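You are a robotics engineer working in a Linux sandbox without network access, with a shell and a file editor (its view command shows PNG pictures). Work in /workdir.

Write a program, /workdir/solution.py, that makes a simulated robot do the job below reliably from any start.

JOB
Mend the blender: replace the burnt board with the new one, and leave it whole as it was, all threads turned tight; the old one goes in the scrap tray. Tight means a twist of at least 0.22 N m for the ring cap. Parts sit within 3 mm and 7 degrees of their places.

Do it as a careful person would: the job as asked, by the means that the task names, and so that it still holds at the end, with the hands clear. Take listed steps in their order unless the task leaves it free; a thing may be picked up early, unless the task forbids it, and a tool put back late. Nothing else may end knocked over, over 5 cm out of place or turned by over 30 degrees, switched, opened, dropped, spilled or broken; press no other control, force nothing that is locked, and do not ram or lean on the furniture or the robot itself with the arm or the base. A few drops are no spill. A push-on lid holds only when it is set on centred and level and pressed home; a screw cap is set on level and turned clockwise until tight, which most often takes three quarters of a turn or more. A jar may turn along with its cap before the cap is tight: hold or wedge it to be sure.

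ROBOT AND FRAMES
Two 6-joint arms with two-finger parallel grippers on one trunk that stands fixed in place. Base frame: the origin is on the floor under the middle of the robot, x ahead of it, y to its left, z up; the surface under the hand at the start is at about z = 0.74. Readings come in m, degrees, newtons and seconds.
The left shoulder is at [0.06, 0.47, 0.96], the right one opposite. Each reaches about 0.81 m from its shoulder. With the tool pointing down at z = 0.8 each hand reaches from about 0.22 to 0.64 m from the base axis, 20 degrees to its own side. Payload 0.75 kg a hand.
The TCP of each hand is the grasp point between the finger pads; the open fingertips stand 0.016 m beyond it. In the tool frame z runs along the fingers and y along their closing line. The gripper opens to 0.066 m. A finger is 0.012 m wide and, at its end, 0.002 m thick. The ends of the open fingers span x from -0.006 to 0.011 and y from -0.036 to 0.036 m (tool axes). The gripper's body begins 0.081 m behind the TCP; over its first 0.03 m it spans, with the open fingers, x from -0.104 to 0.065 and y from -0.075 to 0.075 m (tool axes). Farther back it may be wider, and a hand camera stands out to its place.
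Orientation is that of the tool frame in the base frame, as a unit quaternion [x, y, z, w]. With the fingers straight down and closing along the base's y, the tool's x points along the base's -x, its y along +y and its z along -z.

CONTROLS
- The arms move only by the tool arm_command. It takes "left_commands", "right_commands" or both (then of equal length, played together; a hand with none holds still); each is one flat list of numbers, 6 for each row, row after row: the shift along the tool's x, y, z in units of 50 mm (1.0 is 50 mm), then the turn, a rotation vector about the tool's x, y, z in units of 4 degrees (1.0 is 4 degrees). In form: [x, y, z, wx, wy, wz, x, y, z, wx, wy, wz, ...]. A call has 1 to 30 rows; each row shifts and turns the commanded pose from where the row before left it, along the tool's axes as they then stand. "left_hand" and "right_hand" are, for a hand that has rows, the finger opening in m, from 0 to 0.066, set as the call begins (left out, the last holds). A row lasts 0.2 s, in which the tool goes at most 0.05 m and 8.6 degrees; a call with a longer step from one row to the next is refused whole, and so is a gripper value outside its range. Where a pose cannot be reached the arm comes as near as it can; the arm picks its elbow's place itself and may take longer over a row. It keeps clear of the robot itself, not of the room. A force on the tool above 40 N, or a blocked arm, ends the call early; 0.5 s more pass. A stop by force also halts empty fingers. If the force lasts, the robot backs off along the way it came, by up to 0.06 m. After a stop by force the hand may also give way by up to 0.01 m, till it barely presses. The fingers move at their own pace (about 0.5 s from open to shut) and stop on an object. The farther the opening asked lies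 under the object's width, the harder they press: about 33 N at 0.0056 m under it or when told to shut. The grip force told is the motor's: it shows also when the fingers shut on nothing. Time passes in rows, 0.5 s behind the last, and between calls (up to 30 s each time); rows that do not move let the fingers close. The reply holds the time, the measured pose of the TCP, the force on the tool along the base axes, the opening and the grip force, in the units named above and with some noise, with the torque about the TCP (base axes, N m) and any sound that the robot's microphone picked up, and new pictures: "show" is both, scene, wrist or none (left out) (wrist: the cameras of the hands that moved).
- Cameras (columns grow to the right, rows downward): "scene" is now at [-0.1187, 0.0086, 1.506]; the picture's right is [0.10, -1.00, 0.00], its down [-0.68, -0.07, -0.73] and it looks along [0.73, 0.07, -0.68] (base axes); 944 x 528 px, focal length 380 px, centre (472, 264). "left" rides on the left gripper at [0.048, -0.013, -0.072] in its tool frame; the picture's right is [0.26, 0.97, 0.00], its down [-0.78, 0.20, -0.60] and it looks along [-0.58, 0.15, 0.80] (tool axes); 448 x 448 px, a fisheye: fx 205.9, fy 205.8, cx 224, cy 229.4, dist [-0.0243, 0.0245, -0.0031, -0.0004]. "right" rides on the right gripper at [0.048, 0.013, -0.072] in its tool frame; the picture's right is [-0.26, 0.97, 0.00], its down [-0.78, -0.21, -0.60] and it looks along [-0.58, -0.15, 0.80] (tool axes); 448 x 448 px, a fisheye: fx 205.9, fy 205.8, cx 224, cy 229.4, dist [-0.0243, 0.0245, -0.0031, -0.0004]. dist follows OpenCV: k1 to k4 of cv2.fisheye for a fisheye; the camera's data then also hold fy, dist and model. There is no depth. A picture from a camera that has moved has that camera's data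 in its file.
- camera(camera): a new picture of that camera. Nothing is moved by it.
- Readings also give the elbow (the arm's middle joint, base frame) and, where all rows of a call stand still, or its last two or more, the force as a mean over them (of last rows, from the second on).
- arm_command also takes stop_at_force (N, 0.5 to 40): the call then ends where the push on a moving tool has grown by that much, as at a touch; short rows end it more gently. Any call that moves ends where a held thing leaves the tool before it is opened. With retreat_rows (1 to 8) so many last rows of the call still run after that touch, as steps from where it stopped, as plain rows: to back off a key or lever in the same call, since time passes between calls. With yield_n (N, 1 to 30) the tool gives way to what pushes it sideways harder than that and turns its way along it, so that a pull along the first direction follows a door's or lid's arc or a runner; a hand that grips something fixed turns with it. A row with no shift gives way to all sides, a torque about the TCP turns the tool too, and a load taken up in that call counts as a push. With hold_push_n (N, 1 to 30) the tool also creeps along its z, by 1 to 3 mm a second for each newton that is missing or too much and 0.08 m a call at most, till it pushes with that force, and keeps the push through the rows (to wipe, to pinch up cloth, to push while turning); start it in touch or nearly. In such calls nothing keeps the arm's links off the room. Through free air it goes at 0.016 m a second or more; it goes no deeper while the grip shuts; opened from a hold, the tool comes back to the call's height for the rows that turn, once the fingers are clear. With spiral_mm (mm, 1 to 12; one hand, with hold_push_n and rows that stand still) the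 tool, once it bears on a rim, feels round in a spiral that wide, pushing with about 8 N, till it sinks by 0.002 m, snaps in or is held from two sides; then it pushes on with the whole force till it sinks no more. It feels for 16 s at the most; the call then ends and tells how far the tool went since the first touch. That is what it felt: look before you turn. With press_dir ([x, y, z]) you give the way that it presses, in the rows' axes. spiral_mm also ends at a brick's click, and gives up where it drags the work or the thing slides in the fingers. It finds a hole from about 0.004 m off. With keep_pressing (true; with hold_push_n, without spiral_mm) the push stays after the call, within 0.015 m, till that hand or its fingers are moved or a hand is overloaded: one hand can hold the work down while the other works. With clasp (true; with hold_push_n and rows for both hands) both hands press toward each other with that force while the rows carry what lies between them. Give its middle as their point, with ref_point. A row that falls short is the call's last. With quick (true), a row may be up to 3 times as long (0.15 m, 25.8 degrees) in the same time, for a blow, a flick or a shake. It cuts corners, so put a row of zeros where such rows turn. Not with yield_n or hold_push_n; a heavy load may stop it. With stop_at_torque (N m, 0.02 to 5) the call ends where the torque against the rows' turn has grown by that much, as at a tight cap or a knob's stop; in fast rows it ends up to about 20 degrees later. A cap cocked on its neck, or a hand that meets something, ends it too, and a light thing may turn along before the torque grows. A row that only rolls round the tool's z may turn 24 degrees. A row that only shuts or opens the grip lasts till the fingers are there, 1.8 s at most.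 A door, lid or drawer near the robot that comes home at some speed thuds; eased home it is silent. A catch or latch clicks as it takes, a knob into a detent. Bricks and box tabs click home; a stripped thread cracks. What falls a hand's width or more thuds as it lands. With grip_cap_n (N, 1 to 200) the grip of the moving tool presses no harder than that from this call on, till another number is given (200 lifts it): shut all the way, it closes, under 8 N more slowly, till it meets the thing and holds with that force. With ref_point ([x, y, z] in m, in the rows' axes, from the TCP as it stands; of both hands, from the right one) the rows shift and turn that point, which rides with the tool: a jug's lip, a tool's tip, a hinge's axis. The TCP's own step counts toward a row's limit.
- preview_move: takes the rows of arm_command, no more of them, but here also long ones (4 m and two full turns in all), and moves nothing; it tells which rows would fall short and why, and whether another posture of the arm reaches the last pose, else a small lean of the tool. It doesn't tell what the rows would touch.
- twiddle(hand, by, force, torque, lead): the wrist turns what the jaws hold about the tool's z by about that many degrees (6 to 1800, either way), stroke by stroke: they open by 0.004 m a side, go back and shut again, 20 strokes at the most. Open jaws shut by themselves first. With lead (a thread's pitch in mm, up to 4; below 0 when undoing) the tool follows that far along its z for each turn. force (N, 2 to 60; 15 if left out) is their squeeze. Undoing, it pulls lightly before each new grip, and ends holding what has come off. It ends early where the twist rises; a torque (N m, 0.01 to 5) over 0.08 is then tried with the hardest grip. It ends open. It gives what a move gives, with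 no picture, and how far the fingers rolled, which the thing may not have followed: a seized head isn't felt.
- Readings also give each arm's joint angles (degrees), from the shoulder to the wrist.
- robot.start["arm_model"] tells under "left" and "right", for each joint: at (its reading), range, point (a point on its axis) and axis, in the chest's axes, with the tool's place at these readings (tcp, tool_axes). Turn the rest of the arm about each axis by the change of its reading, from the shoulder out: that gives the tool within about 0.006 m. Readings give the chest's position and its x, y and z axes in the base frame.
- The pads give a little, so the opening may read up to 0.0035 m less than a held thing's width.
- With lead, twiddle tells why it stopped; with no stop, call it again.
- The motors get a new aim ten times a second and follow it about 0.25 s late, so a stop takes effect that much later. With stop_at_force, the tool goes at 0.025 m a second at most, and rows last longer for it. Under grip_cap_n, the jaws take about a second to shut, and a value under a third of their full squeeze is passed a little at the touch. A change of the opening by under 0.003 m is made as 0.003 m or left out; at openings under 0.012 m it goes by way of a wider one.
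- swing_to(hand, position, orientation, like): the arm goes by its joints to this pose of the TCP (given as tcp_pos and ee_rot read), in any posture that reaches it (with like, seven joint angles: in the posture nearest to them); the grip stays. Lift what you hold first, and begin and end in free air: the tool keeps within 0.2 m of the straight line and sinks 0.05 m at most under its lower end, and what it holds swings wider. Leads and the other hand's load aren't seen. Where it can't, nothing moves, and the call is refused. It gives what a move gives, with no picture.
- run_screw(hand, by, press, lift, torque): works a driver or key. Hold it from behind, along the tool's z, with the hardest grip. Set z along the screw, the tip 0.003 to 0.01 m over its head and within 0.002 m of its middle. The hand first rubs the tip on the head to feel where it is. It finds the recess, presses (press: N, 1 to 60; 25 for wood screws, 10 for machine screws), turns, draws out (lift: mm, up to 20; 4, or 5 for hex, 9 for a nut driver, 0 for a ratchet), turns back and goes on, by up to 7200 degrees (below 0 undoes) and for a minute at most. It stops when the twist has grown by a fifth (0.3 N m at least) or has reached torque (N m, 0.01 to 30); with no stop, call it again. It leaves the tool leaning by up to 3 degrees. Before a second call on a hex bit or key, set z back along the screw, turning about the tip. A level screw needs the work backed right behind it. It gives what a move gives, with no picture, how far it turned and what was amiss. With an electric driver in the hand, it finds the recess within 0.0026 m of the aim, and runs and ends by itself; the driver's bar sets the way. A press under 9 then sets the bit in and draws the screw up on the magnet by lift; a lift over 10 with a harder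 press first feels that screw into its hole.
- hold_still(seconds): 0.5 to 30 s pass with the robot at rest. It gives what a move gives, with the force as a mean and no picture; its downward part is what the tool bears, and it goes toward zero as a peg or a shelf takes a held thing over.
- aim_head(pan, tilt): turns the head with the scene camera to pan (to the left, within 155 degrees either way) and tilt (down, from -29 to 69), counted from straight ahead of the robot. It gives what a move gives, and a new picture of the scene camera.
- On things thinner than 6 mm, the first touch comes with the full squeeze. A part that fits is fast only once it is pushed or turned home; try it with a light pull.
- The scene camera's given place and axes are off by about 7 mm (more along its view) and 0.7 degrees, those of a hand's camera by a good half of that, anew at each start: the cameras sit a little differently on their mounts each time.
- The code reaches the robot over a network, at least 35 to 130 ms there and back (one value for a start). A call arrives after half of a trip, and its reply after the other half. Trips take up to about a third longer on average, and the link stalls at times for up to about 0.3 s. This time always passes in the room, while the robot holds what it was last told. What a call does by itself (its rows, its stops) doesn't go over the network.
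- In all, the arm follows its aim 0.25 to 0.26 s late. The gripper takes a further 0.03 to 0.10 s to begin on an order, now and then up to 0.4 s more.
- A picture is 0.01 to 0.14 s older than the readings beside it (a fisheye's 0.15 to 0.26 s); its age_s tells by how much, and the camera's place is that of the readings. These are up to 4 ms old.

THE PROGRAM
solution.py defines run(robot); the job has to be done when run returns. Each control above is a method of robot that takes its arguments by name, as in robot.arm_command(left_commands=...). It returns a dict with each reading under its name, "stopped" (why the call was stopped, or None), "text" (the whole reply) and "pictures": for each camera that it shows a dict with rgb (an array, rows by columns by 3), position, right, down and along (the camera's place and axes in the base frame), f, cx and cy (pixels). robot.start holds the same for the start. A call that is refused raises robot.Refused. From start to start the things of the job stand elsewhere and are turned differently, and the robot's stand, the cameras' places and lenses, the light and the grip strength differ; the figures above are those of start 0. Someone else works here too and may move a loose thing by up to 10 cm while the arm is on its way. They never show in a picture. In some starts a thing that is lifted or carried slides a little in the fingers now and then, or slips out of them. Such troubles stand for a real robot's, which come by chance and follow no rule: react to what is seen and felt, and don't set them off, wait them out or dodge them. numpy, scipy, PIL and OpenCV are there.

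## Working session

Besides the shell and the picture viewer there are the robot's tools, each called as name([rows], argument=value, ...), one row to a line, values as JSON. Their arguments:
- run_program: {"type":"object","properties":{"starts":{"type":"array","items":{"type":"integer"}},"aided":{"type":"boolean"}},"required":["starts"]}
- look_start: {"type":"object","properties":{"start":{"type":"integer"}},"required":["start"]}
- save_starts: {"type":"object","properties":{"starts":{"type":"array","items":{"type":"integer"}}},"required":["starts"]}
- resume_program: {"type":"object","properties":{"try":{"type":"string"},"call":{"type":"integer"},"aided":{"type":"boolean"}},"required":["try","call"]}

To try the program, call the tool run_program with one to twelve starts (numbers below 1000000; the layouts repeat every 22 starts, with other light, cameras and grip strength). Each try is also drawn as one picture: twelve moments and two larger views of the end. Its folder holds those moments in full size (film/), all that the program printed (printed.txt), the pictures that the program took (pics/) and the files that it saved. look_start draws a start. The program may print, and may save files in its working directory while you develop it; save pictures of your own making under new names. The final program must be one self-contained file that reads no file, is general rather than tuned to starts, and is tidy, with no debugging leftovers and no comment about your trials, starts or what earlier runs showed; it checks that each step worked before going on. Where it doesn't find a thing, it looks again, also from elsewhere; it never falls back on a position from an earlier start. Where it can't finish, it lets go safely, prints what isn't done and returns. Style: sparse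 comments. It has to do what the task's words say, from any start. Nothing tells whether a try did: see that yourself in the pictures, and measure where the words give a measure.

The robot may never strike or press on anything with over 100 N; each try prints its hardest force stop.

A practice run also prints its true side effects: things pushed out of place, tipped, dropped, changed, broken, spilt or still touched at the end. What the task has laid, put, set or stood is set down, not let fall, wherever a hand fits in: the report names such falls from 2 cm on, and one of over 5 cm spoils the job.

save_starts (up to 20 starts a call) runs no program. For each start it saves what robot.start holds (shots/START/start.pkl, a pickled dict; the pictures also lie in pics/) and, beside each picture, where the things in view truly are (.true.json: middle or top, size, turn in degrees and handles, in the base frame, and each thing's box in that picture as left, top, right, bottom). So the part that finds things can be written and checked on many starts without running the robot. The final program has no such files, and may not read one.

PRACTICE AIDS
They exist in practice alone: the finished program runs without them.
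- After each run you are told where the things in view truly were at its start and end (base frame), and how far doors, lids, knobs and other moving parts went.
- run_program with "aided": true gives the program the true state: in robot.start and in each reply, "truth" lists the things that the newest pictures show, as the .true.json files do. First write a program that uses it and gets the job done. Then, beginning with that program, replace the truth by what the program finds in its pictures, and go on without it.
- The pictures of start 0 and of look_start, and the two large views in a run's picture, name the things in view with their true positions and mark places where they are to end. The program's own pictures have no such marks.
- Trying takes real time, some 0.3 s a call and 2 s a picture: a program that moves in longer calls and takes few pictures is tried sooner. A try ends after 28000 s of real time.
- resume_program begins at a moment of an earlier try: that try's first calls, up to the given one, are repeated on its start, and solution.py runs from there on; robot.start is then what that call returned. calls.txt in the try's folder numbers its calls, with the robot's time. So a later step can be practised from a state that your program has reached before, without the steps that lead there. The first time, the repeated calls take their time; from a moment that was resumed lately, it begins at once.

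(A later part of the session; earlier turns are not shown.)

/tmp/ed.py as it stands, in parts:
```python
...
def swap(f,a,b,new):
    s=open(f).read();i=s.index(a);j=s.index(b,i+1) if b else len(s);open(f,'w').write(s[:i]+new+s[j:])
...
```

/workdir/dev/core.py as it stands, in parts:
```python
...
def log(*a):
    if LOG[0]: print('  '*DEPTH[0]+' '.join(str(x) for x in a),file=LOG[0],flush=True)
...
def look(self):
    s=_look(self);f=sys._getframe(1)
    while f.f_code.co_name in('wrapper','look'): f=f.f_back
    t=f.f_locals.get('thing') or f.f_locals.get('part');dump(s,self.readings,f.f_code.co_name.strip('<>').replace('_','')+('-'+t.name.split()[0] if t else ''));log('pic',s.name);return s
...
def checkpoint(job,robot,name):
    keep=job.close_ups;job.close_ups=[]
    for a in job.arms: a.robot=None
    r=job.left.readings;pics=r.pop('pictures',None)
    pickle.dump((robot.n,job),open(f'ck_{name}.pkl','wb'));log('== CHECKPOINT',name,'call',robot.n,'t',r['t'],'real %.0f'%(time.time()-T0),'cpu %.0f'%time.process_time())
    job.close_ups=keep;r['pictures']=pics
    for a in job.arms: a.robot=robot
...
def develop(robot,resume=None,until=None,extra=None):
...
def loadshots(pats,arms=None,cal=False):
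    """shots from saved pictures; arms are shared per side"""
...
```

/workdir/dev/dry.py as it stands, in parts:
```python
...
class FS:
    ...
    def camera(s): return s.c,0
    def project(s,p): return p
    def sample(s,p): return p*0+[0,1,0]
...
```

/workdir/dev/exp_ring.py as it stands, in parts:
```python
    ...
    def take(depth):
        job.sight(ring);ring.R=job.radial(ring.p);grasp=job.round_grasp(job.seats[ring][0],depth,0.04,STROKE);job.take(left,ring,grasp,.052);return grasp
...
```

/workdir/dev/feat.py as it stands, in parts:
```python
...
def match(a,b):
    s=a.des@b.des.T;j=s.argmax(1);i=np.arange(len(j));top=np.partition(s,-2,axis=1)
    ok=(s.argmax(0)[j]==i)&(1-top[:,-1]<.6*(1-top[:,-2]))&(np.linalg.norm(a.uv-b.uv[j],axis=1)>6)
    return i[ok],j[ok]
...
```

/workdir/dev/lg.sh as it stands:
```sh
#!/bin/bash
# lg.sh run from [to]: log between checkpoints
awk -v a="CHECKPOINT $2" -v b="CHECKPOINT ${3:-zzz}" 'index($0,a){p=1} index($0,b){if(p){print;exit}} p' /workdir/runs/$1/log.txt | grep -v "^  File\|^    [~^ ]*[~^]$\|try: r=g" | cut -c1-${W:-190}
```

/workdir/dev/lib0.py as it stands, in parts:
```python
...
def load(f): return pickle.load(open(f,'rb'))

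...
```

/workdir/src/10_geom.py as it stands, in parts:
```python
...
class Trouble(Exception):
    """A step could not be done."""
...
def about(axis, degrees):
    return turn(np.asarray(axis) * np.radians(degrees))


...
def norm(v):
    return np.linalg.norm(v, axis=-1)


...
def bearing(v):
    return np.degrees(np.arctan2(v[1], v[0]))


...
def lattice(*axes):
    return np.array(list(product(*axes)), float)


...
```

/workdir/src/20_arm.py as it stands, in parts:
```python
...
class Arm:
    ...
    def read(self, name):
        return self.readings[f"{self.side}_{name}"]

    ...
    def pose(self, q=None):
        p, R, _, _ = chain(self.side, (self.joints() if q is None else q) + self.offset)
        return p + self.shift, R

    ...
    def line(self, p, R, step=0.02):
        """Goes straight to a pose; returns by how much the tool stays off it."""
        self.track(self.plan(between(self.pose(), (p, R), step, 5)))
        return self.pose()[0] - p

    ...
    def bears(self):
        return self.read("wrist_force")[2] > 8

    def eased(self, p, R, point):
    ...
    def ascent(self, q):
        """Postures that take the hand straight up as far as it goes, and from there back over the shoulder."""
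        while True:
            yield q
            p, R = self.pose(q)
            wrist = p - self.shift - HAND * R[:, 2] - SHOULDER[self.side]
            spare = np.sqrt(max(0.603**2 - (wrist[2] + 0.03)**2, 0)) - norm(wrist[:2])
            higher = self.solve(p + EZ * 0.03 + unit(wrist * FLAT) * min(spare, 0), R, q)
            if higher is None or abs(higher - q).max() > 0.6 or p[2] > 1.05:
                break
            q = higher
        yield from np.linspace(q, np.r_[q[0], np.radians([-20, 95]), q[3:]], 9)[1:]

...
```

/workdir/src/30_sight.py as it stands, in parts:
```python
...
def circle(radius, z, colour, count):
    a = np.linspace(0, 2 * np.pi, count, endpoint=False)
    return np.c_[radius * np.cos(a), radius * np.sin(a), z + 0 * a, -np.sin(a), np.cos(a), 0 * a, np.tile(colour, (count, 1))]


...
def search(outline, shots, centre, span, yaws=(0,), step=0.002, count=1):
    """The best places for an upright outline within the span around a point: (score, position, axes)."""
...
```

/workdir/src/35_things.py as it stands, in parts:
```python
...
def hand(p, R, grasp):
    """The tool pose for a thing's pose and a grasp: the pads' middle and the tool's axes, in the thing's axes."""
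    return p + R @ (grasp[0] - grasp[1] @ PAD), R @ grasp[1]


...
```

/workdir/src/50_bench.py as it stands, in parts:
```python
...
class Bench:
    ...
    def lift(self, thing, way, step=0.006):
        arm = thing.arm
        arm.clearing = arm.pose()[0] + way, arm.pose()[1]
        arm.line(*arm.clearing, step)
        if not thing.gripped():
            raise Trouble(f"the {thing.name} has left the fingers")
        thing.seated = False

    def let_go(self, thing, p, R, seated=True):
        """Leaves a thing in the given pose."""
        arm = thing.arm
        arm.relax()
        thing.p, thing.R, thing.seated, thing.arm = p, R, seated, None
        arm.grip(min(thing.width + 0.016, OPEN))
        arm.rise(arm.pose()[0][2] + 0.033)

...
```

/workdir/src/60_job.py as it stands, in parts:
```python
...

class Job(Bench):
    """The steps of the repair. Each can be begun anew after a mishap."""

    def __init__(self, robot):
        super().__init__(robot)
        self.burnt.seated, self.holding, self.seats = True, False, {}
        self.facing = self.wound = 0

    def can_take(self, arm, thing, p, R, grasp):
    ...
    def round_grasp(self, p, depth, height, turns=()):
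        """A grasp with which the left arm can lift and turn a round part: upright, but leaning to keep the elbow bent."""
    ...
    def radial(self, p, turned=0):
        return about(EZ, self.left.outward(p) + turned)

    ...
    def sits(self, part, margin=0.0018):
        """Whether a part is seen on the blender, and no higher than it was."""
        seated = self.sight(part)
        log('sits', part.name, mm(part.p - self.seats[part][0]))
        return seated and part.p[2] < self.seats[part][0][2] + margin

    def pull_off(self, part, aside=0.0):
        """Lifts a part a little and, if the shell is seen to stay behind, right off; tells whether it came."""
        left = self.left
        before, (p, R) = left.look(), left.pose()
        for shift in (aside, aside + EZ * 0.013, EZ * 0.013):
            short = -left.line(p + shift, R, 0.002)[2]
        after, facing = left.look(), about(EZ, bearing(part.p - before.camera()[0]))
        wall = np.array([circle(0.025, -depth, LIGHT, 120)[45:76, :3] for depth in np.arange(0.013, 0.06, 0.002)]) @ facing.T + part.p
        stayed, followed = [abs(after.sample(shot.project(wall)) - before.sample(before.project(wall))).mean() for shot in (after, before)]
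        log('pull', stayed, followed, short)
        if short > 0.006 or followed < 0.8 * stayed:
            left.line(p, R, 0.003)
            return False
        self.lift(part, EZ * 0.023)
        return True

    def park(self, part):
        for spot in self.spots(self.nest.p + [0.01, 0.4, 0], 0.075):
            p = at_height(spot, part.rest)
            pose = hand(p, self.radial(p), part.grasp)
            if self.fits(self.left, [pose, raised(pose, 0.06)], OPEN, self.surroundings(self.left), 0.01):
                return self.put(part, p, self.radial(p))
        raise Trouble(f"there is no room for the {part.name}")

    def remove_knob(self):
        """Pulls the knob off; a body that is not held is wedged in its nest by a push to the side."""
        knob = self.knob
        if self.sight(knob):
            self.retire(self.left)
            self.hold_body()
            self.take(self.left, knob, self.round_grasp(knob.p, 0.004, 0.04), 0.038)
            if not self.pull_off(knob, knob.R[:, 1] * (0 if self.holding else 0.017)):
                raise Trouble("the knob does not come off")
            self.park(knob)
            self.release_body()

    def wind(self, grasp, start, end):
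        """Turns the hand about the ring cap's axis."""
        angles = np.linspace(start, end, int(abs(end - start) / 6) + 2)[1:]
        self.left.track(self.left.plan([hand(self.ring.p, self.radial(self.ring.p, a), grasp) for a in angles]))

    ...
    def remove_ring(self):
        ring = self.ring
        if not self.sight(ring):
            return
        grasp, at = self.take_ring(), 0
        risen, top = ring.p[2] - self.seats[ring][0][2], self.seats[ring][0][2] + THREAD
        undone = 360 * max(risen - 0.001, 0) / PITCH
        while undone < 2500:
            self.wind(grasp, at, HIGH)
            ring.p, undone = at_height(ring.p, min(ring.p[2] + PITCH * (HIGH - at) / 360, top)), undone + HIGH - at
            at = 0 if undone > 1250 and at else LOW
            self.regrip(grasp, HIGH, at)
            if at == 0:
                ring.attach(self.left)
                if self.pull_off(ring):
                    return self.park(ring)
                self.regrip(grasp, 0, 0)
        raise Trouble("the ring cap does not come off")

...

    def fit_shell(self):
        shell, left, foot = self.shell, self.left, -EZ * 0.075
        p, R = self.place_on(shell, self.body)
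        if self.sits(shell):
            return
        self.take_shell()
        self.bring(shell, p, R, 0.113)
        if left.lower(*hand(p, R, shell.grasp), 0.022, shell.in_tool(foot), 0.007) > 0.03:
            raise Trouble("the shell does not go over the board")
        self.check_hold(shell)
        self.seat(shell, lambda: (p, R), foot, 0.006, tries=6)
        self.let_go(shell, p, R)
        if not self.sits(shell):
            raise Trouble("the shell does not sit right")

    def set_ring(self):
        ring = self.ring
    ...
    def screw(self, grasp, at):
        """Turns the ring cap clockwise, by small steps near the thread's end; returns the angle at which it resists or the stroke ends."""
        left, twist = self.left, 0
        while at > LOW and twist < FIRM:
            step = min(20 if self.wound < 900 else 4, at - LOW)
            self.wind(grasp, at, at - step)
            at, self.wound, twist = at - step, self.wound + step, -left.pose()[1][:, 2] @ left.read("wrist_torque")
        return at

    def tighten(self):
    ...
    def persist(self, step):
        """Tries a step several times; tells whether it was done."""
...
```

View /workdir/runs/064_start10/film.png

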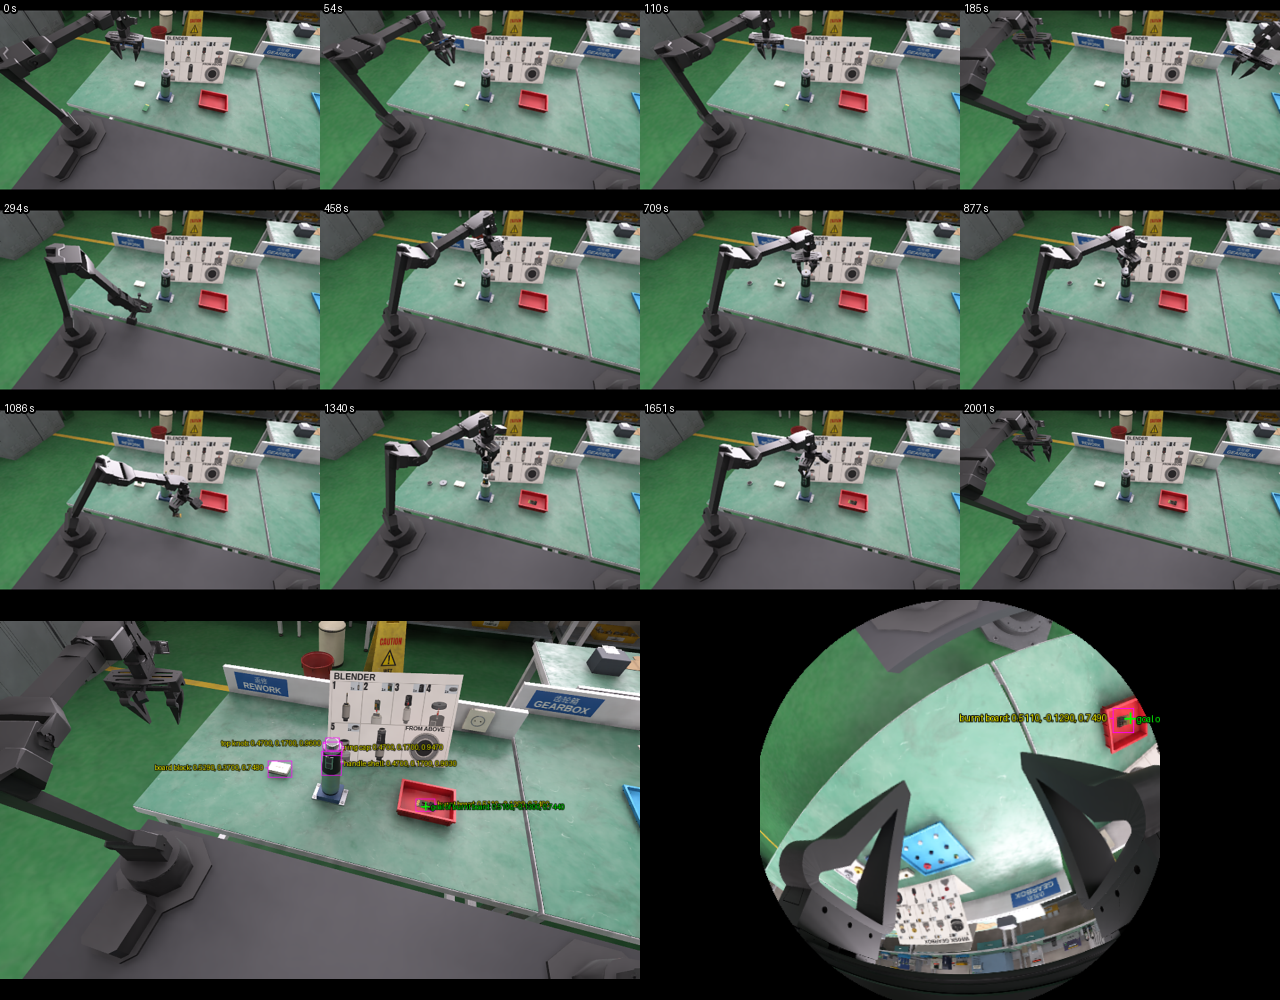

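```bash
cd /workdir && W=200 dev/lg.sh 064_start10 stand_board remove_knob | grep -v "pic\|travel" | head -70; grep -H "^ *pull [0-9]" runs/05*/log.txt | cut -c1-100
```

```text
== CHECKPOINT stand_board call 111 t 238.8 real 134 cpu 11
find board block
  inspect board block (542.0 374.0 757.0)[yaw 6.0 z [ 0.  0. 90.]] TRUE [0.53, 0.37, 0.748] yaw -90.0 tilt 0 z [0.74, 0.757]
    grip -> l (0.066,) 0.0660 0.0N
    search [('0.74', '(541.0 373.0 757.0)', 0)]
    refine 0.99 moved (0.2 0.2 0.5) [-0.1  0.   0.3]
  inspect -> True board block (541.2 373.2 757.5)[yaw 0.3 z [-0.  -0.1 89.9]] TRUE [0.53, 0.37, 0.748] yaw -90.0 tilt 0 z [0.74, 0.757]
find -> <core.Arm object at 0x7f23385d9160> board block (541.2 373.2 757.5)[yaw 0.3 z [-0.  -0.1 89.9]] TRUE [0.53, 0.37, 0.748] yaw -90.0 tilt 0 z [0.74, 0.757]
find new board
  inspect new board (366.0 264.0 745.0)[yaw 0.0 z [ 0.  0. 90.]] TRUE [0.354, 0.262, 0.744] yaw -95.0 tilt 86 z [0.737, 0.751]
    grip -> l (0.066,) 0.0660 0.0N
    search [('0.53', '(366.0 263.0 741.0)', -6)]
    search [('0.61', '(366.0 264.0 747.0)', -6)]
    search [('0.59', '(365.0 265.0 754.0)', -6)]
    refine 1.00 moved (-0.5 0.9 7.6) [-1.2  2.2  1.2]
    refine 1.00 moved (-0.5 0.9 7.7) [-1.4 -8.4  1.1]
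    refine 1.00 moved (-0.5 0.9 7.6) [-1.1 12.8  1.4]
    refine 0.50 moved (-0.3 0.9 7.2) [ 0.3 -3.   1.2]
    refine 0.50 moved (-0.4 0.9 7.2) [  0.3 -13.4   1.3]
    refine 0.50 moved (-0.3 0.8 7.1) [0.4 7.5 1.1]
    refine 0.99 moved (-0.5 -0.1 1.7) [-1.3  2.3  1.2]
    refine 1.00 moved (-0.5 -0.1 1.8) [-1.4 -8.3  1.1]
    refine 0.99 moved (-0.5 -0.1 1.7) [-1.2 12.9  1.4]
    refine 0.50 moved (-0.4 -0.1 1.3) [ 0.4 -2.9  1.2]
    refine 0.50 moved (-0.4 -0.1 1.4) [  0.4 -13.3   1.3]
    refine 0.50 moved (-0.3 -0.1 1.3) [0.5 7.4 1.1]
    refine 0.99 moved (0.5 -1.1 -5.1) [-1.3  2.3  1.2]
    refine 1.00 moved (0.5 -1.0 -5.1) [-1.4 -8.3  1.1]
    refine 0.99 moved (0.5 -1.0 -5.1) [-1.2 13.   1.4]
    refine 0.50 moved (0.6 -1.1 -5.4) [ 0.6 -2.9  1.2]
    refine 0.50 moved (0.6 -1.1 -5.4) [  0.5 -13.3   1.3]
    refine 0.50 moved (0.7 -1.1 -5.5) [0.7 7.5 1.1]
  inspect -> True new board (365.5 263.9 748.6)[yaw -4.8 z [-2.2 -1.2 87.5]] TRUE [0.354, 0.262, 0.744] yaw -95.0 tilt 86 z [0.737, 0.751]
find -> <core.Arm object at 0x7f23385d9160> new board (365.5 263.9 748.6)[yaw -4.8 z [-2.2 -1.2 87.5]] TRUE [0.354, 0.262, 0.744] yaw -95.0 tilt 86 z [0.737, 0.751]
take new board (365.5 263.9 748.6)[yaw -4.8 z [-2.2 -1.2 87.5]] TRUE [0.354, 0.262, 0.744] yaw -95.0 tilt 86 z [0.737, 0.751]
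  grip -> l (0.048,) 0.0480 0.0N
  line -> l (344.9 265.8 790.0) err (1.4 -2.8 2.4) F [2.5, -2.2, 2.9] Tz 0.10
  line -> l (344.9 265.8 790.0) err (1.3 -0.6 0.9) F [1.3, -2.5, 2.4] Tz 0.01
  glance new board (365.5 263.9 748.6)[yaw -4.8 z [-2.2 -1.2 87.5]] TRUE [0.354, 0.262, 0.744] yaw -95.0 tilt 86 z [0.737, 0.751]
    refine 0.99 moved (-1.2 -0.1 0.3) [-0.   0.  -0.3]
  glance -> None new board (364.3 263.8 748.9)[yaw -5.1 z [-2.2 -1.2 87.4]] TRUE [0.354, 0.262, 0.744] yaw -95.0 tilt 86 z [0.737, 0.751]
  line -> l (343.7 265.8 776.3) err (2.3 0.1 2.6) F [5.5, -1.7, 5.4] Tz 0.11
  line -> l (343.7 265.8 776.3) err (2.6 -0.4 1.7) F [5.8, -2.7, 4.6] Tz 0.09
  line -> l (343.7 265.8 776.3) err (2.1 0.2 1.3) F [6.8, -0.3, 6.6] Tz 0.35
  line -> l (343.7 265.8 776.3) err (1.8 1.2 1.0) F [10.2, 0.1, 4.4] Tz 0.30
  lower (343.7 265.8 758.3)
    line -> l (343.7 265.8 774.4) err (1.9 1.2 2.3) F [11.5, 1.9, 9.4] Tz 0.16
  lower -> (18.4)
Traceback (most recent call last):
core.Trouble: the fingers do not get down beside the new board

grip -> l (0.064,) 0.0641 0.0N
line -> l (344.9 265.8 798.0) err (0.4 2.1 -2.4) F [12.4, -5.6, -14.2] Tz 0.45
grip -> r (0.066,) 0.0660 0.1N
line -> r (330.5 -542.5 1080.0) err (0.0 -0.5 0.6) F [6.9, -3.0, 4.9] Tz 0.02
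find board block
  inspect board block (541.2 373.2 757.5)[yaw 0.3 z [-0.  -0.1 89.9]] TRUE [0.53, 0.37, 0.748] yaw -90.0 tilt 0 z [0.74, 0.757]
    grip -> l (0.066,) 0.0641 0.0N
    search [('0.74', '(541.2 373.2 757.5)', 0)]
    refine 1.00 moved (-0.1 -0.2 -0.7) [-0.1  0.   0.3]
  inspect -> True board block (541.1 373.1 756.8)[yaw 0.3 z [-0.  -0.1 89.9]] TRUE [0.53, 0.37, 0.748] yaw -90.0 tilt 0 z [0.74, 0.757]
find -> <core.Arm object at 0x7f23385d9160> board block (541.1 373.1 756.8)[yaw 0.3 z [-0.  -0.1 89.9]] TRUE [0.53, 0.37, 0.748] yaw -90.0 tilt 0 z [0.74, 0.757]
find new board
  inspect new board (364.3 263.8 748.9)[yaw -5.1 z [-2.2 -1.2 87.4]] TRUE [0.354, 0.262, 0.744] yaw -95.0 tilt 86 z [0.737, 0.751]
    grip -> l (0.066,) 0.0641 0.1N
    search [('0.52', '(365.3 262.8 741.0)', -6)]
runs/053_start9/log.txt:  pull 24.597221 43.668003 0.002946975423820164
runs/053_start9/log.txt:  pull 10.235348 15.98927 -0.0013454253947227102
runs/054_start0/log.txt:  pull 10.201164 19.365835 -0.00010386229011472015
runs/055_start1/log.txt:  pull 10.402209 28.83916 0.001705234203830397
runs/055_start1/log.txt:  pull 19.419498 21.47651 -7.56651547692e-05
runs/055_start12/log.txt:  pull 9.727975 15.0835085 0.00146586723075115
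runs/055_start12/log.txt:  pull 15.394636 25.131433 -0.0006163096046546412
runs/055_start17/log.txt:  pull 20.150381 24.852327 0.0007855744076785687
runs/055_start17/log.txt:  pull 12.266325 19.509352 0.00029019974021216033
runs/055_start3/log.txt:  pull 16.271965 37.862453 0.003067298030243415
runs/055_start3/log.txt:  pull 15.196212 20.6553 -4.874131017329475e-05
runs/055_start4/log.txt:  pull 8.914238 20.693365 0.002453985575164963
runs/055_start4/log.txt:  pull 13.994199 17.371117 -0.0008012776813599576
runs/055_start7/log.txt:  pull 17.489407 28.616823 0.00038015969153037954
runs/055_start7/log.txt:  pull 9.0117 8.969527 -0.0015034755225910024
runs/055_start9/log.txt:  pull 13.920372 52.772038 0.0003117481320115134
runs/055_start9/log.txt:  pull 15.093532 18.05041 0.0008400712543391586
```

```bash
cd /workdir && grep -n -B8 -A6 "^ *pull [0-9]" runs/064_start10/log.txt | cut -c1-170 | tail -42
```

```text
320-  line -> l (486.8 170.7 987.0) err (-0.9 0.4 -3.2) F [-14.5, 9.3, -4.8] Tz 0.01
321-  line -> l (486.8 170.7 987.0) err (0.8 0.1 -0.5) F [5.3, -2.9, -1.6] Tz -0.03
322-  pic 41
323:  pull 16.11654 34.34441 0.00045586448554357784
324-  line -> l (487.4 170.2 1008.6) err (-0.4 0.6 -3.9) F [-14.9, 11.1, -7.2] Tz 0.00
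325-pull_off -> True knob (483.8 172.7 966.5)[yaw -35.1 z [ 0.  0. 90.]] TRUE [0.47, 0.17, 0.991] yaw -90.0 tilt 0 z [0.984, 0.997] grasp (0.1 0.1 -4.1)
326-put knob grasp (0.1 0.1 -4.1)
327-  travel -> l (493.4 581.0 805.4) err (-1.1 -1.3 -7.0) q [-14.  32.  96.   1.  55.  -3.]
328-  check_hold knob grasp (0.1 0.1 -4.1)
329-    pic 42
--
437-line -> l (487.3 170.4 963.9) err (0.9 -0.3 1.3) F [12.3, -9.7, 2.4] Tz -0.02
438-grip -> l (0,) 0.0494 24.0N
439-pull_off ring cap grasp (0.8 -0.1 -1.7)
440-  pic 46
441-  line -> l (487.6 170.1 965.8) err (-0.0 -0.1 0.1) F [-0.3, 0.0, -1.1] Tz 0.01
442-  line -> l (487.6 170.1 978.8) err (-0.8 0.5 -1.8) F [-7.4, 5.0, -6.6] Tz 0.03
443-  line -> l (487.6 170.1 978.8) err (0.8 -0.5 1.6) F [3.9, -4.4, -2.4] Tz 0.02
444-  pic 47
445:  pull 35.27395 27.691729 -0.0016073149007390652
446-  line -> l (487.6 170.1 965.8) err (0.2 -0.1 -0.5) F [7.4, -4.2, 12.6] Tz -0.01
447-pull_off -> False ring cap (484.3 172.5 955.9)[yaw -35.0 z [-0.  -0.  89.9]] TRUE [0.47, 0.17, 0.951] yaw 83.0 tilt 0 z [0.945, 0.957] grasp (0.8 -0.1 -1.7)
448-grip -> l (0.066,) 0.0660 0.1N
449-wind -> yaw 83.0 tilt 0yaw -87.0 tilt 0 0 off (-0.4 -0.1 -0.7) F [3.5, -2.3, 4.4] Tz 0.01 T6 -0.01 lag6 0.2 w 0.0660
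450-line -> l (487.3 170.4 963.9) err (-0.1 0.7 -0.1) F [-8.0, 5.7, -5.7] Tz 0.03
451-grip -> l (0,) 0.0494 24.0N
--
460-line -> l (487.3 170.4 963.9) err (0.5 -0.3 0.0) F [-8.4, 6.4, -5.8] Tz 0.00
461-grip -> l (0,) 0.0494 24.1N
462-pull_off ring cap grasp (0.6 0.2 -3.0)
463-  pic 48
464-  line -> l (488.0 170.3 964.6) err (0.0 0.0 0.2) F [0.2, -0.6, -0.3] Tz 0.02
465-  line -> l (488.0 170.3 977.6) err (-0.5 0.2 -0.2) F [-5.0, 2.6, -3.8] Tz 0.03
466-  line -> l (488.0 170.3 977.6) err (-0.2 0.0 0.1) F [7.7, -5.7, -0.3] Tz 0.01
467-  pic 49
468:  pull 24.751503 21.4488 -0.00011604403422871279
469-  line -> l (487.7 170.4 1001.0) err (-0.4 0.3 -1.1) F [-14.2, 10.1, -6.4] Tz 0.00
470-pull_off -> True ring cap (484.3 172.5 955.9)[yaw -35.0 z [-0.  -0.  89.9]] TRUE [0.469, 0.171, 0.986] yaw -97.0 tilt 0 z [0.98, 0.992] grasp (0.6 0.2 -3.0)
471-put ring cap grasp (0.6 0.2 -3.0)
472-  travel -> l (524.2 490.4 805.5) err (5.5 -2.1 10.7) q [-2. 33. 90.  1. 59. -3.]
473-  check_hold ring cap grasp (0.6 0.2 -3.0)
474-    pic 50
```

```bash
cd /workdir && cat > dev/lowst.py <<'EOF'
import glob,re,sys,numpy as np
rows=[]
for f in sum([glob.glob('runs/%s_*/log.txt'%r) for r in sys.argv[1:]],[]):
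    L=open(f).read().splitlines();i=0
    for i,l in enumerate(L):
        if re.match(r' *lower \(',l):
            z0=float(l.split()[-1][:-1]);j=i+1;S=[]
            while j<len(L) and 'line ->' in L[j]:
                m=re.search(r'-> (.) \((.*?)\) err \((.*?)\) F \[(.*?)\]',L[j]);p=np.array(m[2].split(),float);e=np.array(m[3].split(),float);F=np.array(m[4].split(','),float)
                S.append((np.hypot(p[0]-60,p[1]-(470 if m[1]=='l' else -470)),p[2]+e[2]-z0,F[2],p[2]));j+=1
            for a,b in zip(S,S[1:]):
                if a[1]-b[1]>1.8: rows.append(a)
rows=np.array(rows)
for r in range(250,750,50):
    for hi in(0,1):
        s=rows[(rows[:,0]>=r)&(rows[:,0]<r+50)&((rows[:,3]>880)==hi)]
        if len(s): print(r,'high' if hi else 'low ',len(s),np.percentile(s[:,2],[5,50,90,99,100]).round(1))
EOF
python dev/lowst.py 064 055 058; W=200 dev/lg.sh 064_start10 stand_board remove_knob | grep -v "pic\|travel\|refine\|search" | sed -n 44,66p
```

```text
250 low  25 [1.7 4.  5.  5.2 5.2]
300 low  73 [2.9 3.9 4.7 8.6 8.8]
350 low  48 [2.5 3.8 4.6 4.9 5. ]
400 low  113 [2.1 3.4 4.8 6.3 7.1]
400 high 18 [1.8 3.6 4.8 5.  5.1]
450 low  100 [2.  3.4 5.  7.  7.2]
450 high 29 [-0.2  2.9  3.9  4.7  4.8]
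500 low  90 [1.5 3.  4.2 7.4 8. ]
500 high 267 [0.1 3.4 4.6 5.  6.6]
550 low  50 [0.4 3.  3.9 5.2 5.3]
550 high 80 [-2.3  2.4  3.7  4.5  4.5]
600 low  44 [1.8 3.  4.3 6.3 7. ]
650 low  3 [2.7 3.4 3.7 3.8 3.8]
  inspect -> True new board (365.5 264.0 748.4)[yaw -5.0 z [-2.  -1.9 87.2]] TRUE [0.354, 0.262, 0.744] yaw -95.0 tilt 86 z [0.737, 0.751]
find -> <core.Arm object at 0x7f23385d9160> new board (365.5 264.0 748.4)[yaw -5.0 z [-2.  -1.9 87.2]] TRUE [0.354, 0.262, 0.744] yaw -95.0 tilt 86 z [0.737, 0.751]
take new board (365.5 264.0 748.4)[yaw -5.0 z [-2.  -1.9 87.2]] TRUE [0.354, 0.262, 0.744] yaw -95.0 tilt 86 z [0.737, 0.751]
  grip -> l (0.048,) 0.0480 0.0N
  line -> l (344.8 266.1 789.7) err (1.4 -2.6 2.7) F [2.8, -2.7, 4.1] Tz 0.07
  line -> l (344.8 266.1 789.7) err (1.6 -0.0 1.4) F [4.3, -2.1, 3.2] Tz 0.07
  glance new board (365.5 264.0 748.4)[yaw -5.0 z [-2.  -1.9 87.2]] TRUE [0.354, 0.262, 0.744] yaw -95.0 tilt 86 z [0.737, 0.751]
  glance -> None new board (364.6 263.8 748.7)[yaw -5.0 z [-2.  -1.9 87.2]] TRUE [0.354, 0.262, 0.744] yaw -95.0 tilt 86 z [0.737, 0.751]
  line -> l (344.0 265.9 776.1) err (1.7 0.1 2.0) F [2.0, 1.4, 5.8] Tz 0.16
  line -> l (344.0 265.9 776.1) err (1.7 0.8 1.5) F [5.7, 0.6, 6.0] Tz 0.18
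  line -> l (344.0 265.9 776.1) err (1.6 0.2 1.5) F [4.5, -0.1, 4.5] Tz 0.39
  lower (344.0 265.9 758.1)
    line -> l (344.0 265.9 774.6) err (1.7 0.5 1.7) F [7.1, 0.1, 6.8] Tz 0.32
    line -> l (344.0 265.9 771.6) err (1.8 0.6 1.3) F [8.1, -1.5, 7.2] Tz 0.29
    line -> l (344.0 265.9 768.6) err (1.5 2.4 1.0) F [8.9, 3.0, 8.5] Tz 0.12
    line -> l (343.9 266.0 765.6) err (1.9 0.8 1.4) F [11.3, 0.9, 8.8] Tz 0.11
    line -> l (343.9 266.0 762.6) err (1.9 1.9 0.9) F [7.7, 1.3, 7.1] Tz 0.39
    line -> l (343.9 266.0 759.6) err (1.6 0.2 1.6) F [9.0, 1.8, 8.5] Tz 0.19
    line -> l (343.9 266.1 758.0) err (1.8 1.2 1.3) F [8.4, 0.1, 6.1] Tz 0.26
    line -> l (344.0 266.1 758.0) err (1.4 0.6 0.6) F [9.0, 0.5, 2.2] Tz 0.37
  lower -> (0.7)
  grip -> l (0,) 0.0290 23.9N
take -> None new board (364.6 263.8 748.7)[yaw -5.0 z [-2.  -1.9 87.2]] TRUE [0.354, 0.259, 0.745] yaw -96.0 tilt 87 z [0.738, 0.752]
```

```bash
cd /workdir && W=200 dev/lg.sh 064_start10 stand_board remove_knob | grep -A1 "^take new" | grep travel; python - <<'EOF'
import sys; sys.path.insert(0,'dev')
from core import *
for f in sorted(glob.glob('runs/064_start10/p0*glance*.pkl')+glob.glob('runs/064_start10/p0*take-new*.pkl')):
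    d=pickle.load(open(f,'rb'));print(f,d['read']['left_joint angles'],np.degrees(d['cal'][0]).round(1),d['read']['left_elbow'])
print([(a['at'],a['range']) for a in pickle.load(open('shots/0/start.pkl','rb'))['arm_model']['left']['joints']] if 0 else pickle.load(open('shots/0/start.pkl','rb'))['arm_model']['left'])
EOF
ls runs/064_start10/film
```

```text
  travel -> l (344.9 265.8 798.0) err (2.3 -1.6 -1.8) q [  49.   16.  141. -104.   28.  -39.]
  travel -> l (344.8 266.1 797.7) err (2.2 -2.3 -1.4) q [  49.   16.  142. -106.   28.  -36.]
runs/064_start10/p028_left_take-new.pkl [48.8, 17.0, 0.0, 141.8, -106.9, 28.2, -35.2] [ 0.   0.3 -0.1 -0.9 -3.1  3. ] [0.155, 0.361, 1.2291]
runs/064_start10/p033_left_take-new.pkl [48.6, 17.0, 0.0, 142.2, -109.0, 28.3, -32.6] [ 0.   0.3 -0.1 -0.9 -3.1  3. ] [0.1559, 0.3611, 1.2302]
runs/064_start10/p073_left_take-new.pkl [11.1, 36.1, 0.0, 80.3, 1.0, 66.5, 7.9] [ 0.   0.3 -0.1 -0.9 -3.1  3. ] [0.281, 0.427, 1.1672]
{'at': [-44.46, 3.34, 0.0, 77.31, -0.08, 101.37, -44.43], 'range': [[-175.0, 175.0], [-104.0, 70.0], [0.0, 0.0], [2.0, 178.0], [-175.0, 175.0], [-105.0, 126.0], [-175.0, 175.0]], 'point': [[0.06, 0.47, -0.0481], [0.06, 0.47, 0.0], [0.06, 0.47, 0.0], [0.1149, 0.5239, 0.296], [0.2558, 0.6621, 0.3285], [0.3262, 0.7312, 0.3447], [0.3235, 0.7287, 0.24]], 'axis': [[0.0, 0.0, -1.0], [-0.7004, 0.7137, 0.0], [0.0, 0.0, 0.0], [-0.7004, 0.7137, 0.0], [-0.7043, -0.6911, -0.1623], [-0.7006, 0.7136, 0.0013], [0.0261, 0.0238, 0.9994]], 'slides': [False, False, False, False, False, False, False], 'tcp': [0.3211, 0.7265, 0.1451], 'tool_axes': [[-0.9997, -0.0013, 0.0254], [-0.0019, 0.9997, -0.0237], [-0.0253, -0.0238, -0.9994]]}
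00_0s.png
01_54s.png
02_110s.png
03_185s.png
04_294s.png
05_458s.png
06_709s.png
07_877s.png
08_1086s.png
09_1340s.png
10_1651s.png
11_2001s.png
```

View /workdir/runs/064_start10/film/04_294s.png

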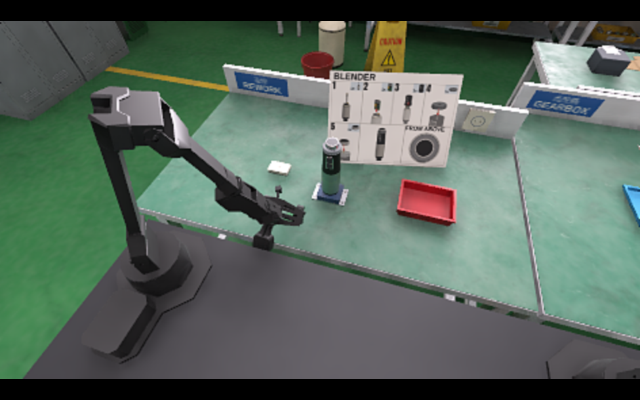

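```bash
cd /workdir && python - <<'EOF'
import sys; sys.path.insert(0,'dev')
from core import *
ims=[]
for n in('028','046','047'):
    f=glob.glob(f'runs/064_start10/p{n}*.pkl')[0];ims.append(pickle.load(open(f,'rb'))['pic']['rgb'][...,::-1])
cv2.imwrite('/tmp/a.png',np.hstack(ims))
EOF
```

```text
(no output)
```

View /tmp/a.png

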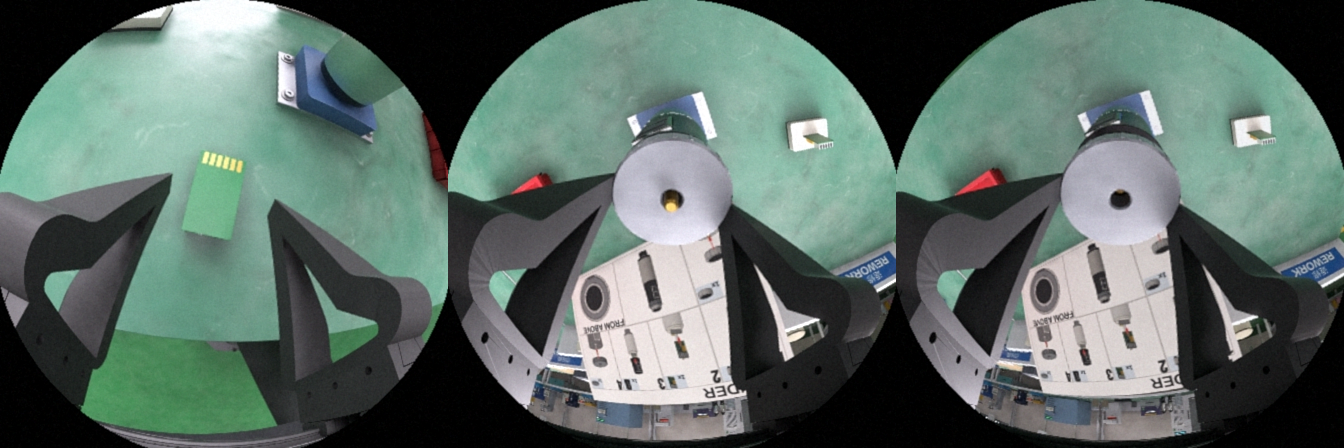

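```bash
cd /workdir && cat > /tmp/t.py <<'EOF'
import sys; sys.path.insert(0,'dev')
from core import *
for d in sorted(glob.glob('runs/05[345]_*')+glob.glob('runs/064_*')):
    S=loadshots(d+'/p*pulloff-ring.pkl',cal=True);out=[]
    for b,a in zip(S[::2],S[1::2]):
        p=b.things['ring cap'][0]
        uv=b.project(lattice(np.linspace(-.005,.005,21),np.linspace(-.005,.005,21),[.004])+p)[None]
        g=[np.sort((s.sample(uv)@GOLD).ravel())[-20] for s in(b,a)]
        out.append('%.0f>%.0f'%tuple(g))
    print(d[5:],out,'pop',open(d+'/log.txt').read().count('heard: pop'))
EOF
python /tmp/t.py
```

```text
053_start9 ['59>7'] pop 1
054_start0 ['89>3'] pop 0
055_start1 ['54>0'] pop 1
055_start12 ['81>19'] pop 1
055_start17 ['67>33'] pop 1
055_start2 [] pop 0
055_start3 ['69>8'] pop 1
055_start4 ['89>11'] pop 1
055_start7 ['95>21'] pop 1
055_start9 ['60>6'] pop 1
064_start0 ['85>5'] pop 1
064_start10 ['86>4', '87>17'] pop 1
064_start2 ['78>23'] pop 1
064_start5 ['79>16'] pop 1
064_start6 ['100>24'] pop 1
064_start8 ['56>-0'] pop 1
```

```bash
cd /workdir && cat > /tmp/e.py <<'EOF'
import sys; sys.path.insert(0,'dev'); from ed import *
sub(A,'''        return self.read("wrist_force")[2] > 8
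''','''        """Whether more pushes the tool up than the joints' friction could feign, which is more at short reach."""
        return self.read("wrist_force")[2] > max(8, 3.8 / norm((self.pose()[0] - SHOULDER[self.side]) * FLAT))

    def twist(self):
        return -self.pose()[1][:, 2] @ self.read("wrist_torque")
''')
sub(J,'''class Job(Bench):''','''def shell_stayed(p, before, after):
    """Whether the wall under a lifted part is seen to have stayed behind rather than to have followed the hand."""
    facing = about(EZ, bearing(p - before.camera()[0]))
    wall = np.array([circle(0.025, -depth, LIGHT, 120)[45:76, :3] for depth in np.arange(0.013, 0.06, 0.002)]) @ facing.T + p
    stayed, followed = [abs(after.sample(shot.project(wall)) - before.sample(before.project(wall))).mean() for shot in (after, before)]
    log('pull', stayed, followed)
    return followed > 0.8 * stayed


def spindle_stayed(p, before, after):
    """Whether the brass spindle has gone from the hole of the lifted ring cap."""
    hole = before.project(p + lattice(*[np.linspace(-0.005, 0.005, 21)] * 2, [0.004]))[None]
    was, now = [np.percentile(shot.sample(hole) @ GOLD, 95) for shot in (before, after)]
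    log('pull', was, now)
    return now < 0.6 * was + 5


class Job(Bench):''')
swap(J,'    def pull_off(self','    def park(self','''    def pull_off(self, part, stayed, aside=0.0):
        """Lifts a part a little and, if the blender stays behind, right off; tells whether it came."""
        left = self.left
        before, (p, R), left.heard = left.look(), left.pose(), ""
        for shift in (aside, aside + EZ * 0.015, EZ * 0.015):
            short = -left.line(p + shift, R, 0.002)[2]
        if "pop" not in left.heard and (short > 0.006 or not stayed(part.p, before, left.look())):
            left.line(p, R, 0.003)
            return False
        self.lift(part, EZ * 0.021)
        return True

''')
sub(J,'self.pull_off(knob, knob.R','self.pull_off(knob, shell_stayed, knob.R')
sub(J,'self.pull_off(ring)','self.pull_off(ring, spindle_stayed)')
sub(J,'''        left, twist = self.left, 0
        while at > LOW and twist < FIRM:
            step = min(20 if self.wound < 900 else 4, at - LOW)
            self.wind(grasp, at, at - step)
            at, self.wound, twist = at - step, self.wound + step, -left.pose()[1][:, 2] @ left.read("wrist_torque")
        return at
''','''        while True:
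            step = min(20 if self.wound < 900 else 4, at - LOW)
            self.wind(grasp, at, at - step)
            at, self.wound = at - step, self.wound + step
            if at == LOW or self.left.twist() > FIRM:
                return at
''')
sub(J,'''    def fit_shell(self):''','''    def find_key(self):
        """Turns the shell to and fro under a light push until it sinks over the body's key and resists."""
        shell, left = self.shell, self.left
        shell.R, p = self.radial(shell.p), shell.p - EZ * 0.004
        self.take(left, shell, self.round_grasp(p, 0.012, 0.04, STROKE), 0.053)
        for angle in np.r_[0:HIGH:4, HIGH:LOW:-4]:
            left.line(*hand(p, self.radial(p, angle), shell.grasp))
            if abs(left.twist()) > 0.3:
                left.line(*hand(p, self.radial(p, angle + 8 * np.sign(left.twist())), shell.grasp))
                break
        self.let_go(shell, *self.seats[shell])

    def fit_shell(self):''')
sub(J,'''        self.let_go(shell, p, R)
        if not self.sits(shell):
            raise Trouble("the shell does not sit right")''','''        self.let_go(shell, p, R)
        if not self.sits(shell):
            self.find_key()
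            if not self.sits(shell):
                raise Trouble("the shell does not sit right")''')
EOF
python /tmp/e.py && cat > solution.py <<'EOF'
import sys; sys.path.insert(0,'/workdir/dev')
from core import *
def extra(job,robot):
    job.shell.R=about(EZ,22)@job.shell.R; job.knob.R=about(EZ,40)@job.knob.R
    for s in (job.fit_shell,job.fit_ring,job.fit_knob): checkpoint(job,robot,s.__name__+'X');job.persist(s)
def run(robot): develop(robot,until='fit_shell',extra=extra)
EOF
grep CHECKPOINT runs/064_start6/log.txt
```

```text
== CHECKPOINT survey call 0 t 0.0 real 0 cpu 0
== CHECKPOINT stand_board call 111 t 239.0 real 132 cpu 11
== CHECKPOINT remove_knob call 204 t 428.7 real 218 cpu 14
== CHECKPOINT remove_ring call 267 t 558.5 real 300 cpu 16
== CHECKPOINT remove_shell call 397 t 843.6 real 448 cpu 17
== CHECKPOINT remove_burnt call 433 t 911.1 real 477 cpu 17
== CHECKPOINT scrap_burnt call 470 t 973.7 real 504 cpu 18
== CHECKPOINT fit_board call 541 t 1135.4 real 568 cpu 22
== CHECKPOINT fit_shell call 591 t 1225.3 real 607 cpu 23
== CHECKPOINT fit_ring call 653 t 1343.2 real 657 cpu 24
== CHECKPOINT fit_knob call 903 t 1799.5 real 908 cpu 26
== CHECKPOINT rest call 970 t 1934.2 real 970 cpu 27
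```

resume_program(try="064_start6", call=591, aided=true)

```text
start 6: the program ran to its end; ended at 1978 s after 408 calls; force stops 0; side effects: none; picture: runs/065_start6/film.png
truly, at the start (base frame, m): new board middle [0.481, 0.225, 0.744], turned 4.0 degrees; handle shell middle [0.42, 0.12, 0.903], turned -90.0 degrees; ring cap middle [0.42, 0.12, 0.947], turned -90.0 degrees; top knob middle [0.42, 0.12, 0.96], turned -90.0 degrees; scrap tray top [0.46, -0.18, 0.744], turned -90.0 degrees; blender body middle [0.42, 0.12, 0.854], turned -90.0 degrees; scrap tray middle [0.46, -0.18, 0.757], turned -90.0 degrees; board block middle [0.48, 0.32, 0.748], turned -90.0 degrees
truly, at the end (base frame, m): handle shell middle [0.42, 0.12, 0.903], turned -88.0 degrees; ring cap middle [0.42, 0.12, 0.947], turned 68.0 degrees; top knob middle [0.42, 0.12, 0.96], turned -130.0 degrees; burnt board middle [0.462, -0.179, 0.749], turned 126.0 degrees; scrap tray top [0.46, -0.18, 0.744], turned -90.0 degrees; blender body middle [0.42, 0.12, 0.854], turned -91.0 degrees; board block middle [0.48, 0.32, 0.748], turned -92.0 degrees; leaflet middle [0.72, -0.077, 0.873], turned -86.0 degrees; scrap tray middle [0.46, -0.18, 0.757], turned -90.0 degrees
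resuming ('064_start6', 'fit_shell')
DONE 1977.8 999 28
```

```bash
cd /workdir && W=170 dev/lg.sh 065_start6 fit_shellX fit_ringX | grep -v "pic\|travel\|refine\|search\|inspect" | tail -48; W=170 dev/lg.sh 065_start6 fit_knobX | grep -v "pic\|travel\|refine\|search\|inspect" | tail -22
```

```text
  line -> l (420.5 116.5 949.8) err (0.6 -0.4 -0.5) F [-5.7, 5.2, -1.5] Tz 0.04
  lower (420.0 116.9 937.9)
    line -> l (420.7 116.2 946.3) err (0.3 0.5 0.1) F [-3.9, 3.6, 0.0] Tz -0.04
    line -> l (421.0 116.0 943.3) err (0.7 -0.6 0.5) F [-2.6, 2.6, 1.5] Tz 0.03
    line -> l (421.2 115.8 940.2) err (0.6 -0.4 2.8) F [-8.0, 8.7, 2.4] Tz 0.03
    line -> l (420.8 116.1 937.2) err (1.9 0.0 4.2) F [3.9, -4.2, 16.1] Tz -0.07
  lower -> (3.6)
seat -> None shell (418.4 118.5 955.9)[yaw -44.4 z [-0.   0.2 89.8]] TRUE [0.423, 0.119, 0.906] yaw -109.0 tilt 2 z [0.867, 0.945] grasp (-0.0 -0.1 -13.6)
let_go shell grasp (-0.0 -0.1 -13.6)
  grip -> l (0.066,) 0.0660 0.0N
let_go -> None shell (418.4 118.5 939.8)[yaw -44.5 z [ 0.  0. 90.]] TRUE [0.417, 0.12, 0.905] yaw -108.0 tilt 4 z [0.865, 0.946]
find shell
    grip -> l (0.066,) 0.0660 0.0N
find -> <core.Arm object at 0x7f4fcc8f2190> shell (412.4 117.7 941.7)[yaw -44.5 z [ 0.1  0.2 89.8]] TRUE [0.417, 0.12, 0.905] yaw -108.0 tilt 4 z [0.865, 0.946]
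sits shell (-5.8 -0.9 1.9)
take shell (412.4 117.7 941.7)[yaw -45.0 z [ 0.  0. 90.]] TRUE [0.417, 0.12, 0.905] yaw -108.0 tilt 4 z [0.865, 0.946]
  grip -> l (0.066,) 0.0660 0.1N
  line -> l (415.3 114.7 973.1) err (-0.2 -0.2 -1.1) F [-7.4, 7.2, -2.6] Tz 0.00
  glance shell (412.4 117.7 941.7)[yaw -45.0 z [ 0.  0. 90.]] TRUE [0.417, 0.12, 0.905] yaw -108.0 tilt 4 z [0.865, 0.946]
  glance -> None shell (412.7 118.0 942.6)[yaw -45.0 z [ 0.2  0.2 89.7]] TRUE [0.417, 0.12, 0.905] yaw -108.0 tilt 4 z [0.865, 0.946]
  line -> l (415.3 115.5 960.2) err (-0.1 -0.2 0.7) F [10.8, -11.5, 1.6] Tz 0.02
  lower (415.3 115.5 942.2)
    line -> l (415.3 115.5 957.8) err (0.5 -0.4 1.5) F [10.5, -10.1, 1.3] Tz 0.00
    line -> l (415.2 115.5 954.8) err (0.5 -0.5 1.7) F [8.9, -9.8, 1.7] Tz -0.01
    line -> l (415.2 115.6 951.8) err (0.7 -0.3 2.0) F [8.7, -8.6, 1.4] Tz -0.04
    line -> l (415.1 115.6 948.9) err (0.3 -0.2 1.9) F [8.3, -8.7, 1.6] Tz -0.03
    line -> l (415.1 115.6 945.9) err (-0.0 0.2 0.5) F [8.8, -8.5, 2.1] Tz 0.00
    line -> l (415.1 115.7 942.9) err (-0.0 0.3 -1.4) F [9.6, -9.8, 1.1] Tz -0.01
  lower -> (-0.7)
  grip -> l (0,) 0.0510 28.5N
take -> None shell (412.7 118.0 942.6)[yaw -45.0 z [ 0.2  0.2 89.7]] TRUE [0.417, 0.119, 0.906] yaw -108.0 tilt 4 z [0.865, 0.946]
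line -> l (415.1 115.8 936.7) err (2.3 -0.6 4.5) F [-2.8, 5.0, 8.4] Tz 0.03
line -> l (415.2 116.0 936.7) err (1.7 -0.5 4.3) F [1.4, 1.1, 9.7] Tz -0.06
line -> l (415.3 116.2 936.7) err (0.5 -0.5 4.3) F [-3.9, 4.4, 6.7] Tz -0.12
line -> l (415.4 116.4 936.7) err (1.7 -0.7 4.2) F [4.7, -4.6, 16.0] Tz -0.11
line -> l (415.5 116.6 936.7) err (1.1 -0.3 4.2) F [5.7, -7.0, 14.6] Tz -0.12
line -> l (415.5 116.9 936.7) err (2.3 -0.3 3.4) F [3.6, -5.0, 11.4] Tz -0.11
line -> l (415.6 117.1 936.7) err (2.0 -0.7 3.2) F [9.1, -6.9, 14.0] Tz -0.19
line -> l (415.6 117.3 936.7) err (1.8 -1.1 3.2) F [4.8, -2.3, 8.9] Tz -0.41
line -> l (415.5 116.9 936.7) err (0.4 -1.2 3.0) F [6.0, -4.5, 11.0] Tz 0.06
let_go shell grasp (-0.2 0.6 -12.6)
  grip -> l (0.066,) 0.0660 0.0N
let_go -> None shell (418.1 118.5 939.8)[yaw -44.5 z [ 0.  0. 90.]] TRUE [0.42, 0.12, 0.903] yaw -87.0 tilt 0 z [0.866, 0.941]
find shell
    grip -> l (0.066,) 0.0660 0.0N
find -> <core.Arm object at 0x7f4fcc8f2190> shell (418.8 118.2 939.6)[yaw -44.5 z [ 0.1  0.1 89.9]] TRUE [0.42, 0.12, 0.903] yaw -87.0 tilt 0 z [0.866, 0.941]
sits shell (0.6 -0.3 -0.2)
== CHECKPOINT fit_ringX call 693 t 1406.2 real 545 cpu 2
    line -> l (421.5 115.1 984.5) err (0.7 -0.1 1.1) F [1.4, -0.5, 3.3] Tz 0.00
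    line -> l (421.6 115.1 981.5) err (-0.1 0.3 -2.7) F [4.0, -3.3, 4.5] Tz 0.00
    line -> l (421.7 115.0 975.8) err (1.6 -0.8 0.2) F [-3.0, 2.8, 1.0] Tz -0.02
    line -> l (421.8 114.9 972.8) err (0.8 -0.7 2.5) F [1.2, -1.0, 4.4] Tz -0.03
    line -> l (421.9 114.8 969.8) err (0.1 -0.4 5.3) F [-2.8, 4.5, 5.7] Tz 0.01
    !! heard: snap
    line -> l (421.7 115.0 966.8) err (1.1 -1.2 7.2) F [1.7, -1.2, 18.4] Tz 0.00
  lower -> (1.4)
seat -> None knob (418.5 117.8 995.9)[yaw -44.4 z [ 0.4  0.1 89.6]] TRUE [0.421, 0.118, 0.96] yaw -130.0 tilt 1 z [0.953, 0.967] grasp (1.0 -0.1 -4.7)
let_go knob grasp (1.0 -0.1 -4.7)
  grip -> l (0.0526,) 0.0528 0.1N
let_go -> None knob (418.3 118.5 965.8)[yaw -44.4 z [ 0.  0. 90.]] TRUE [0.42, 0.12, 0.96] yaw -130.0 tilt 0 z [0.954, 0.967]
find knob
    grip -> l (0.066,) 0.0657 0.0N
find -> <core.Arm object at 0x7f4fcc8f2190> knob (417.9 118.2 965.7)[yaw -44.4 z [ 0.  0. 90.]] TRUE [0.42, 0.12, 0.96] yaw -130.0 tilt 0 z [0.954, 0.967]
grip -> l (0.012,) 0.0114 0.0N
line -> l (420.4 115.7 994.3) err (0.2 0.4 -0.9) F [1.5, -1.7, 3.8] Tz -0.01
line -> l (420.4 115.7 1012.3) err (0.6 0.4 -0.9) F [-10.0, 10.0, -5.8] Tz 0.00
find knob
    grip -> l (0.066,) 0.0657 0.0N
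find -> <core.Arm object at 0x7f4fcc8f2190> knob (418.0 118.2 965.6)[yaw -44.4 z [-0. -0. 90.]] TRUE [0.42, 0.12, 0.96] yaw -130.0 tilt 0 z [0.954, 0.967]
sits knob (-0.3 -0.3 -0.1)
```

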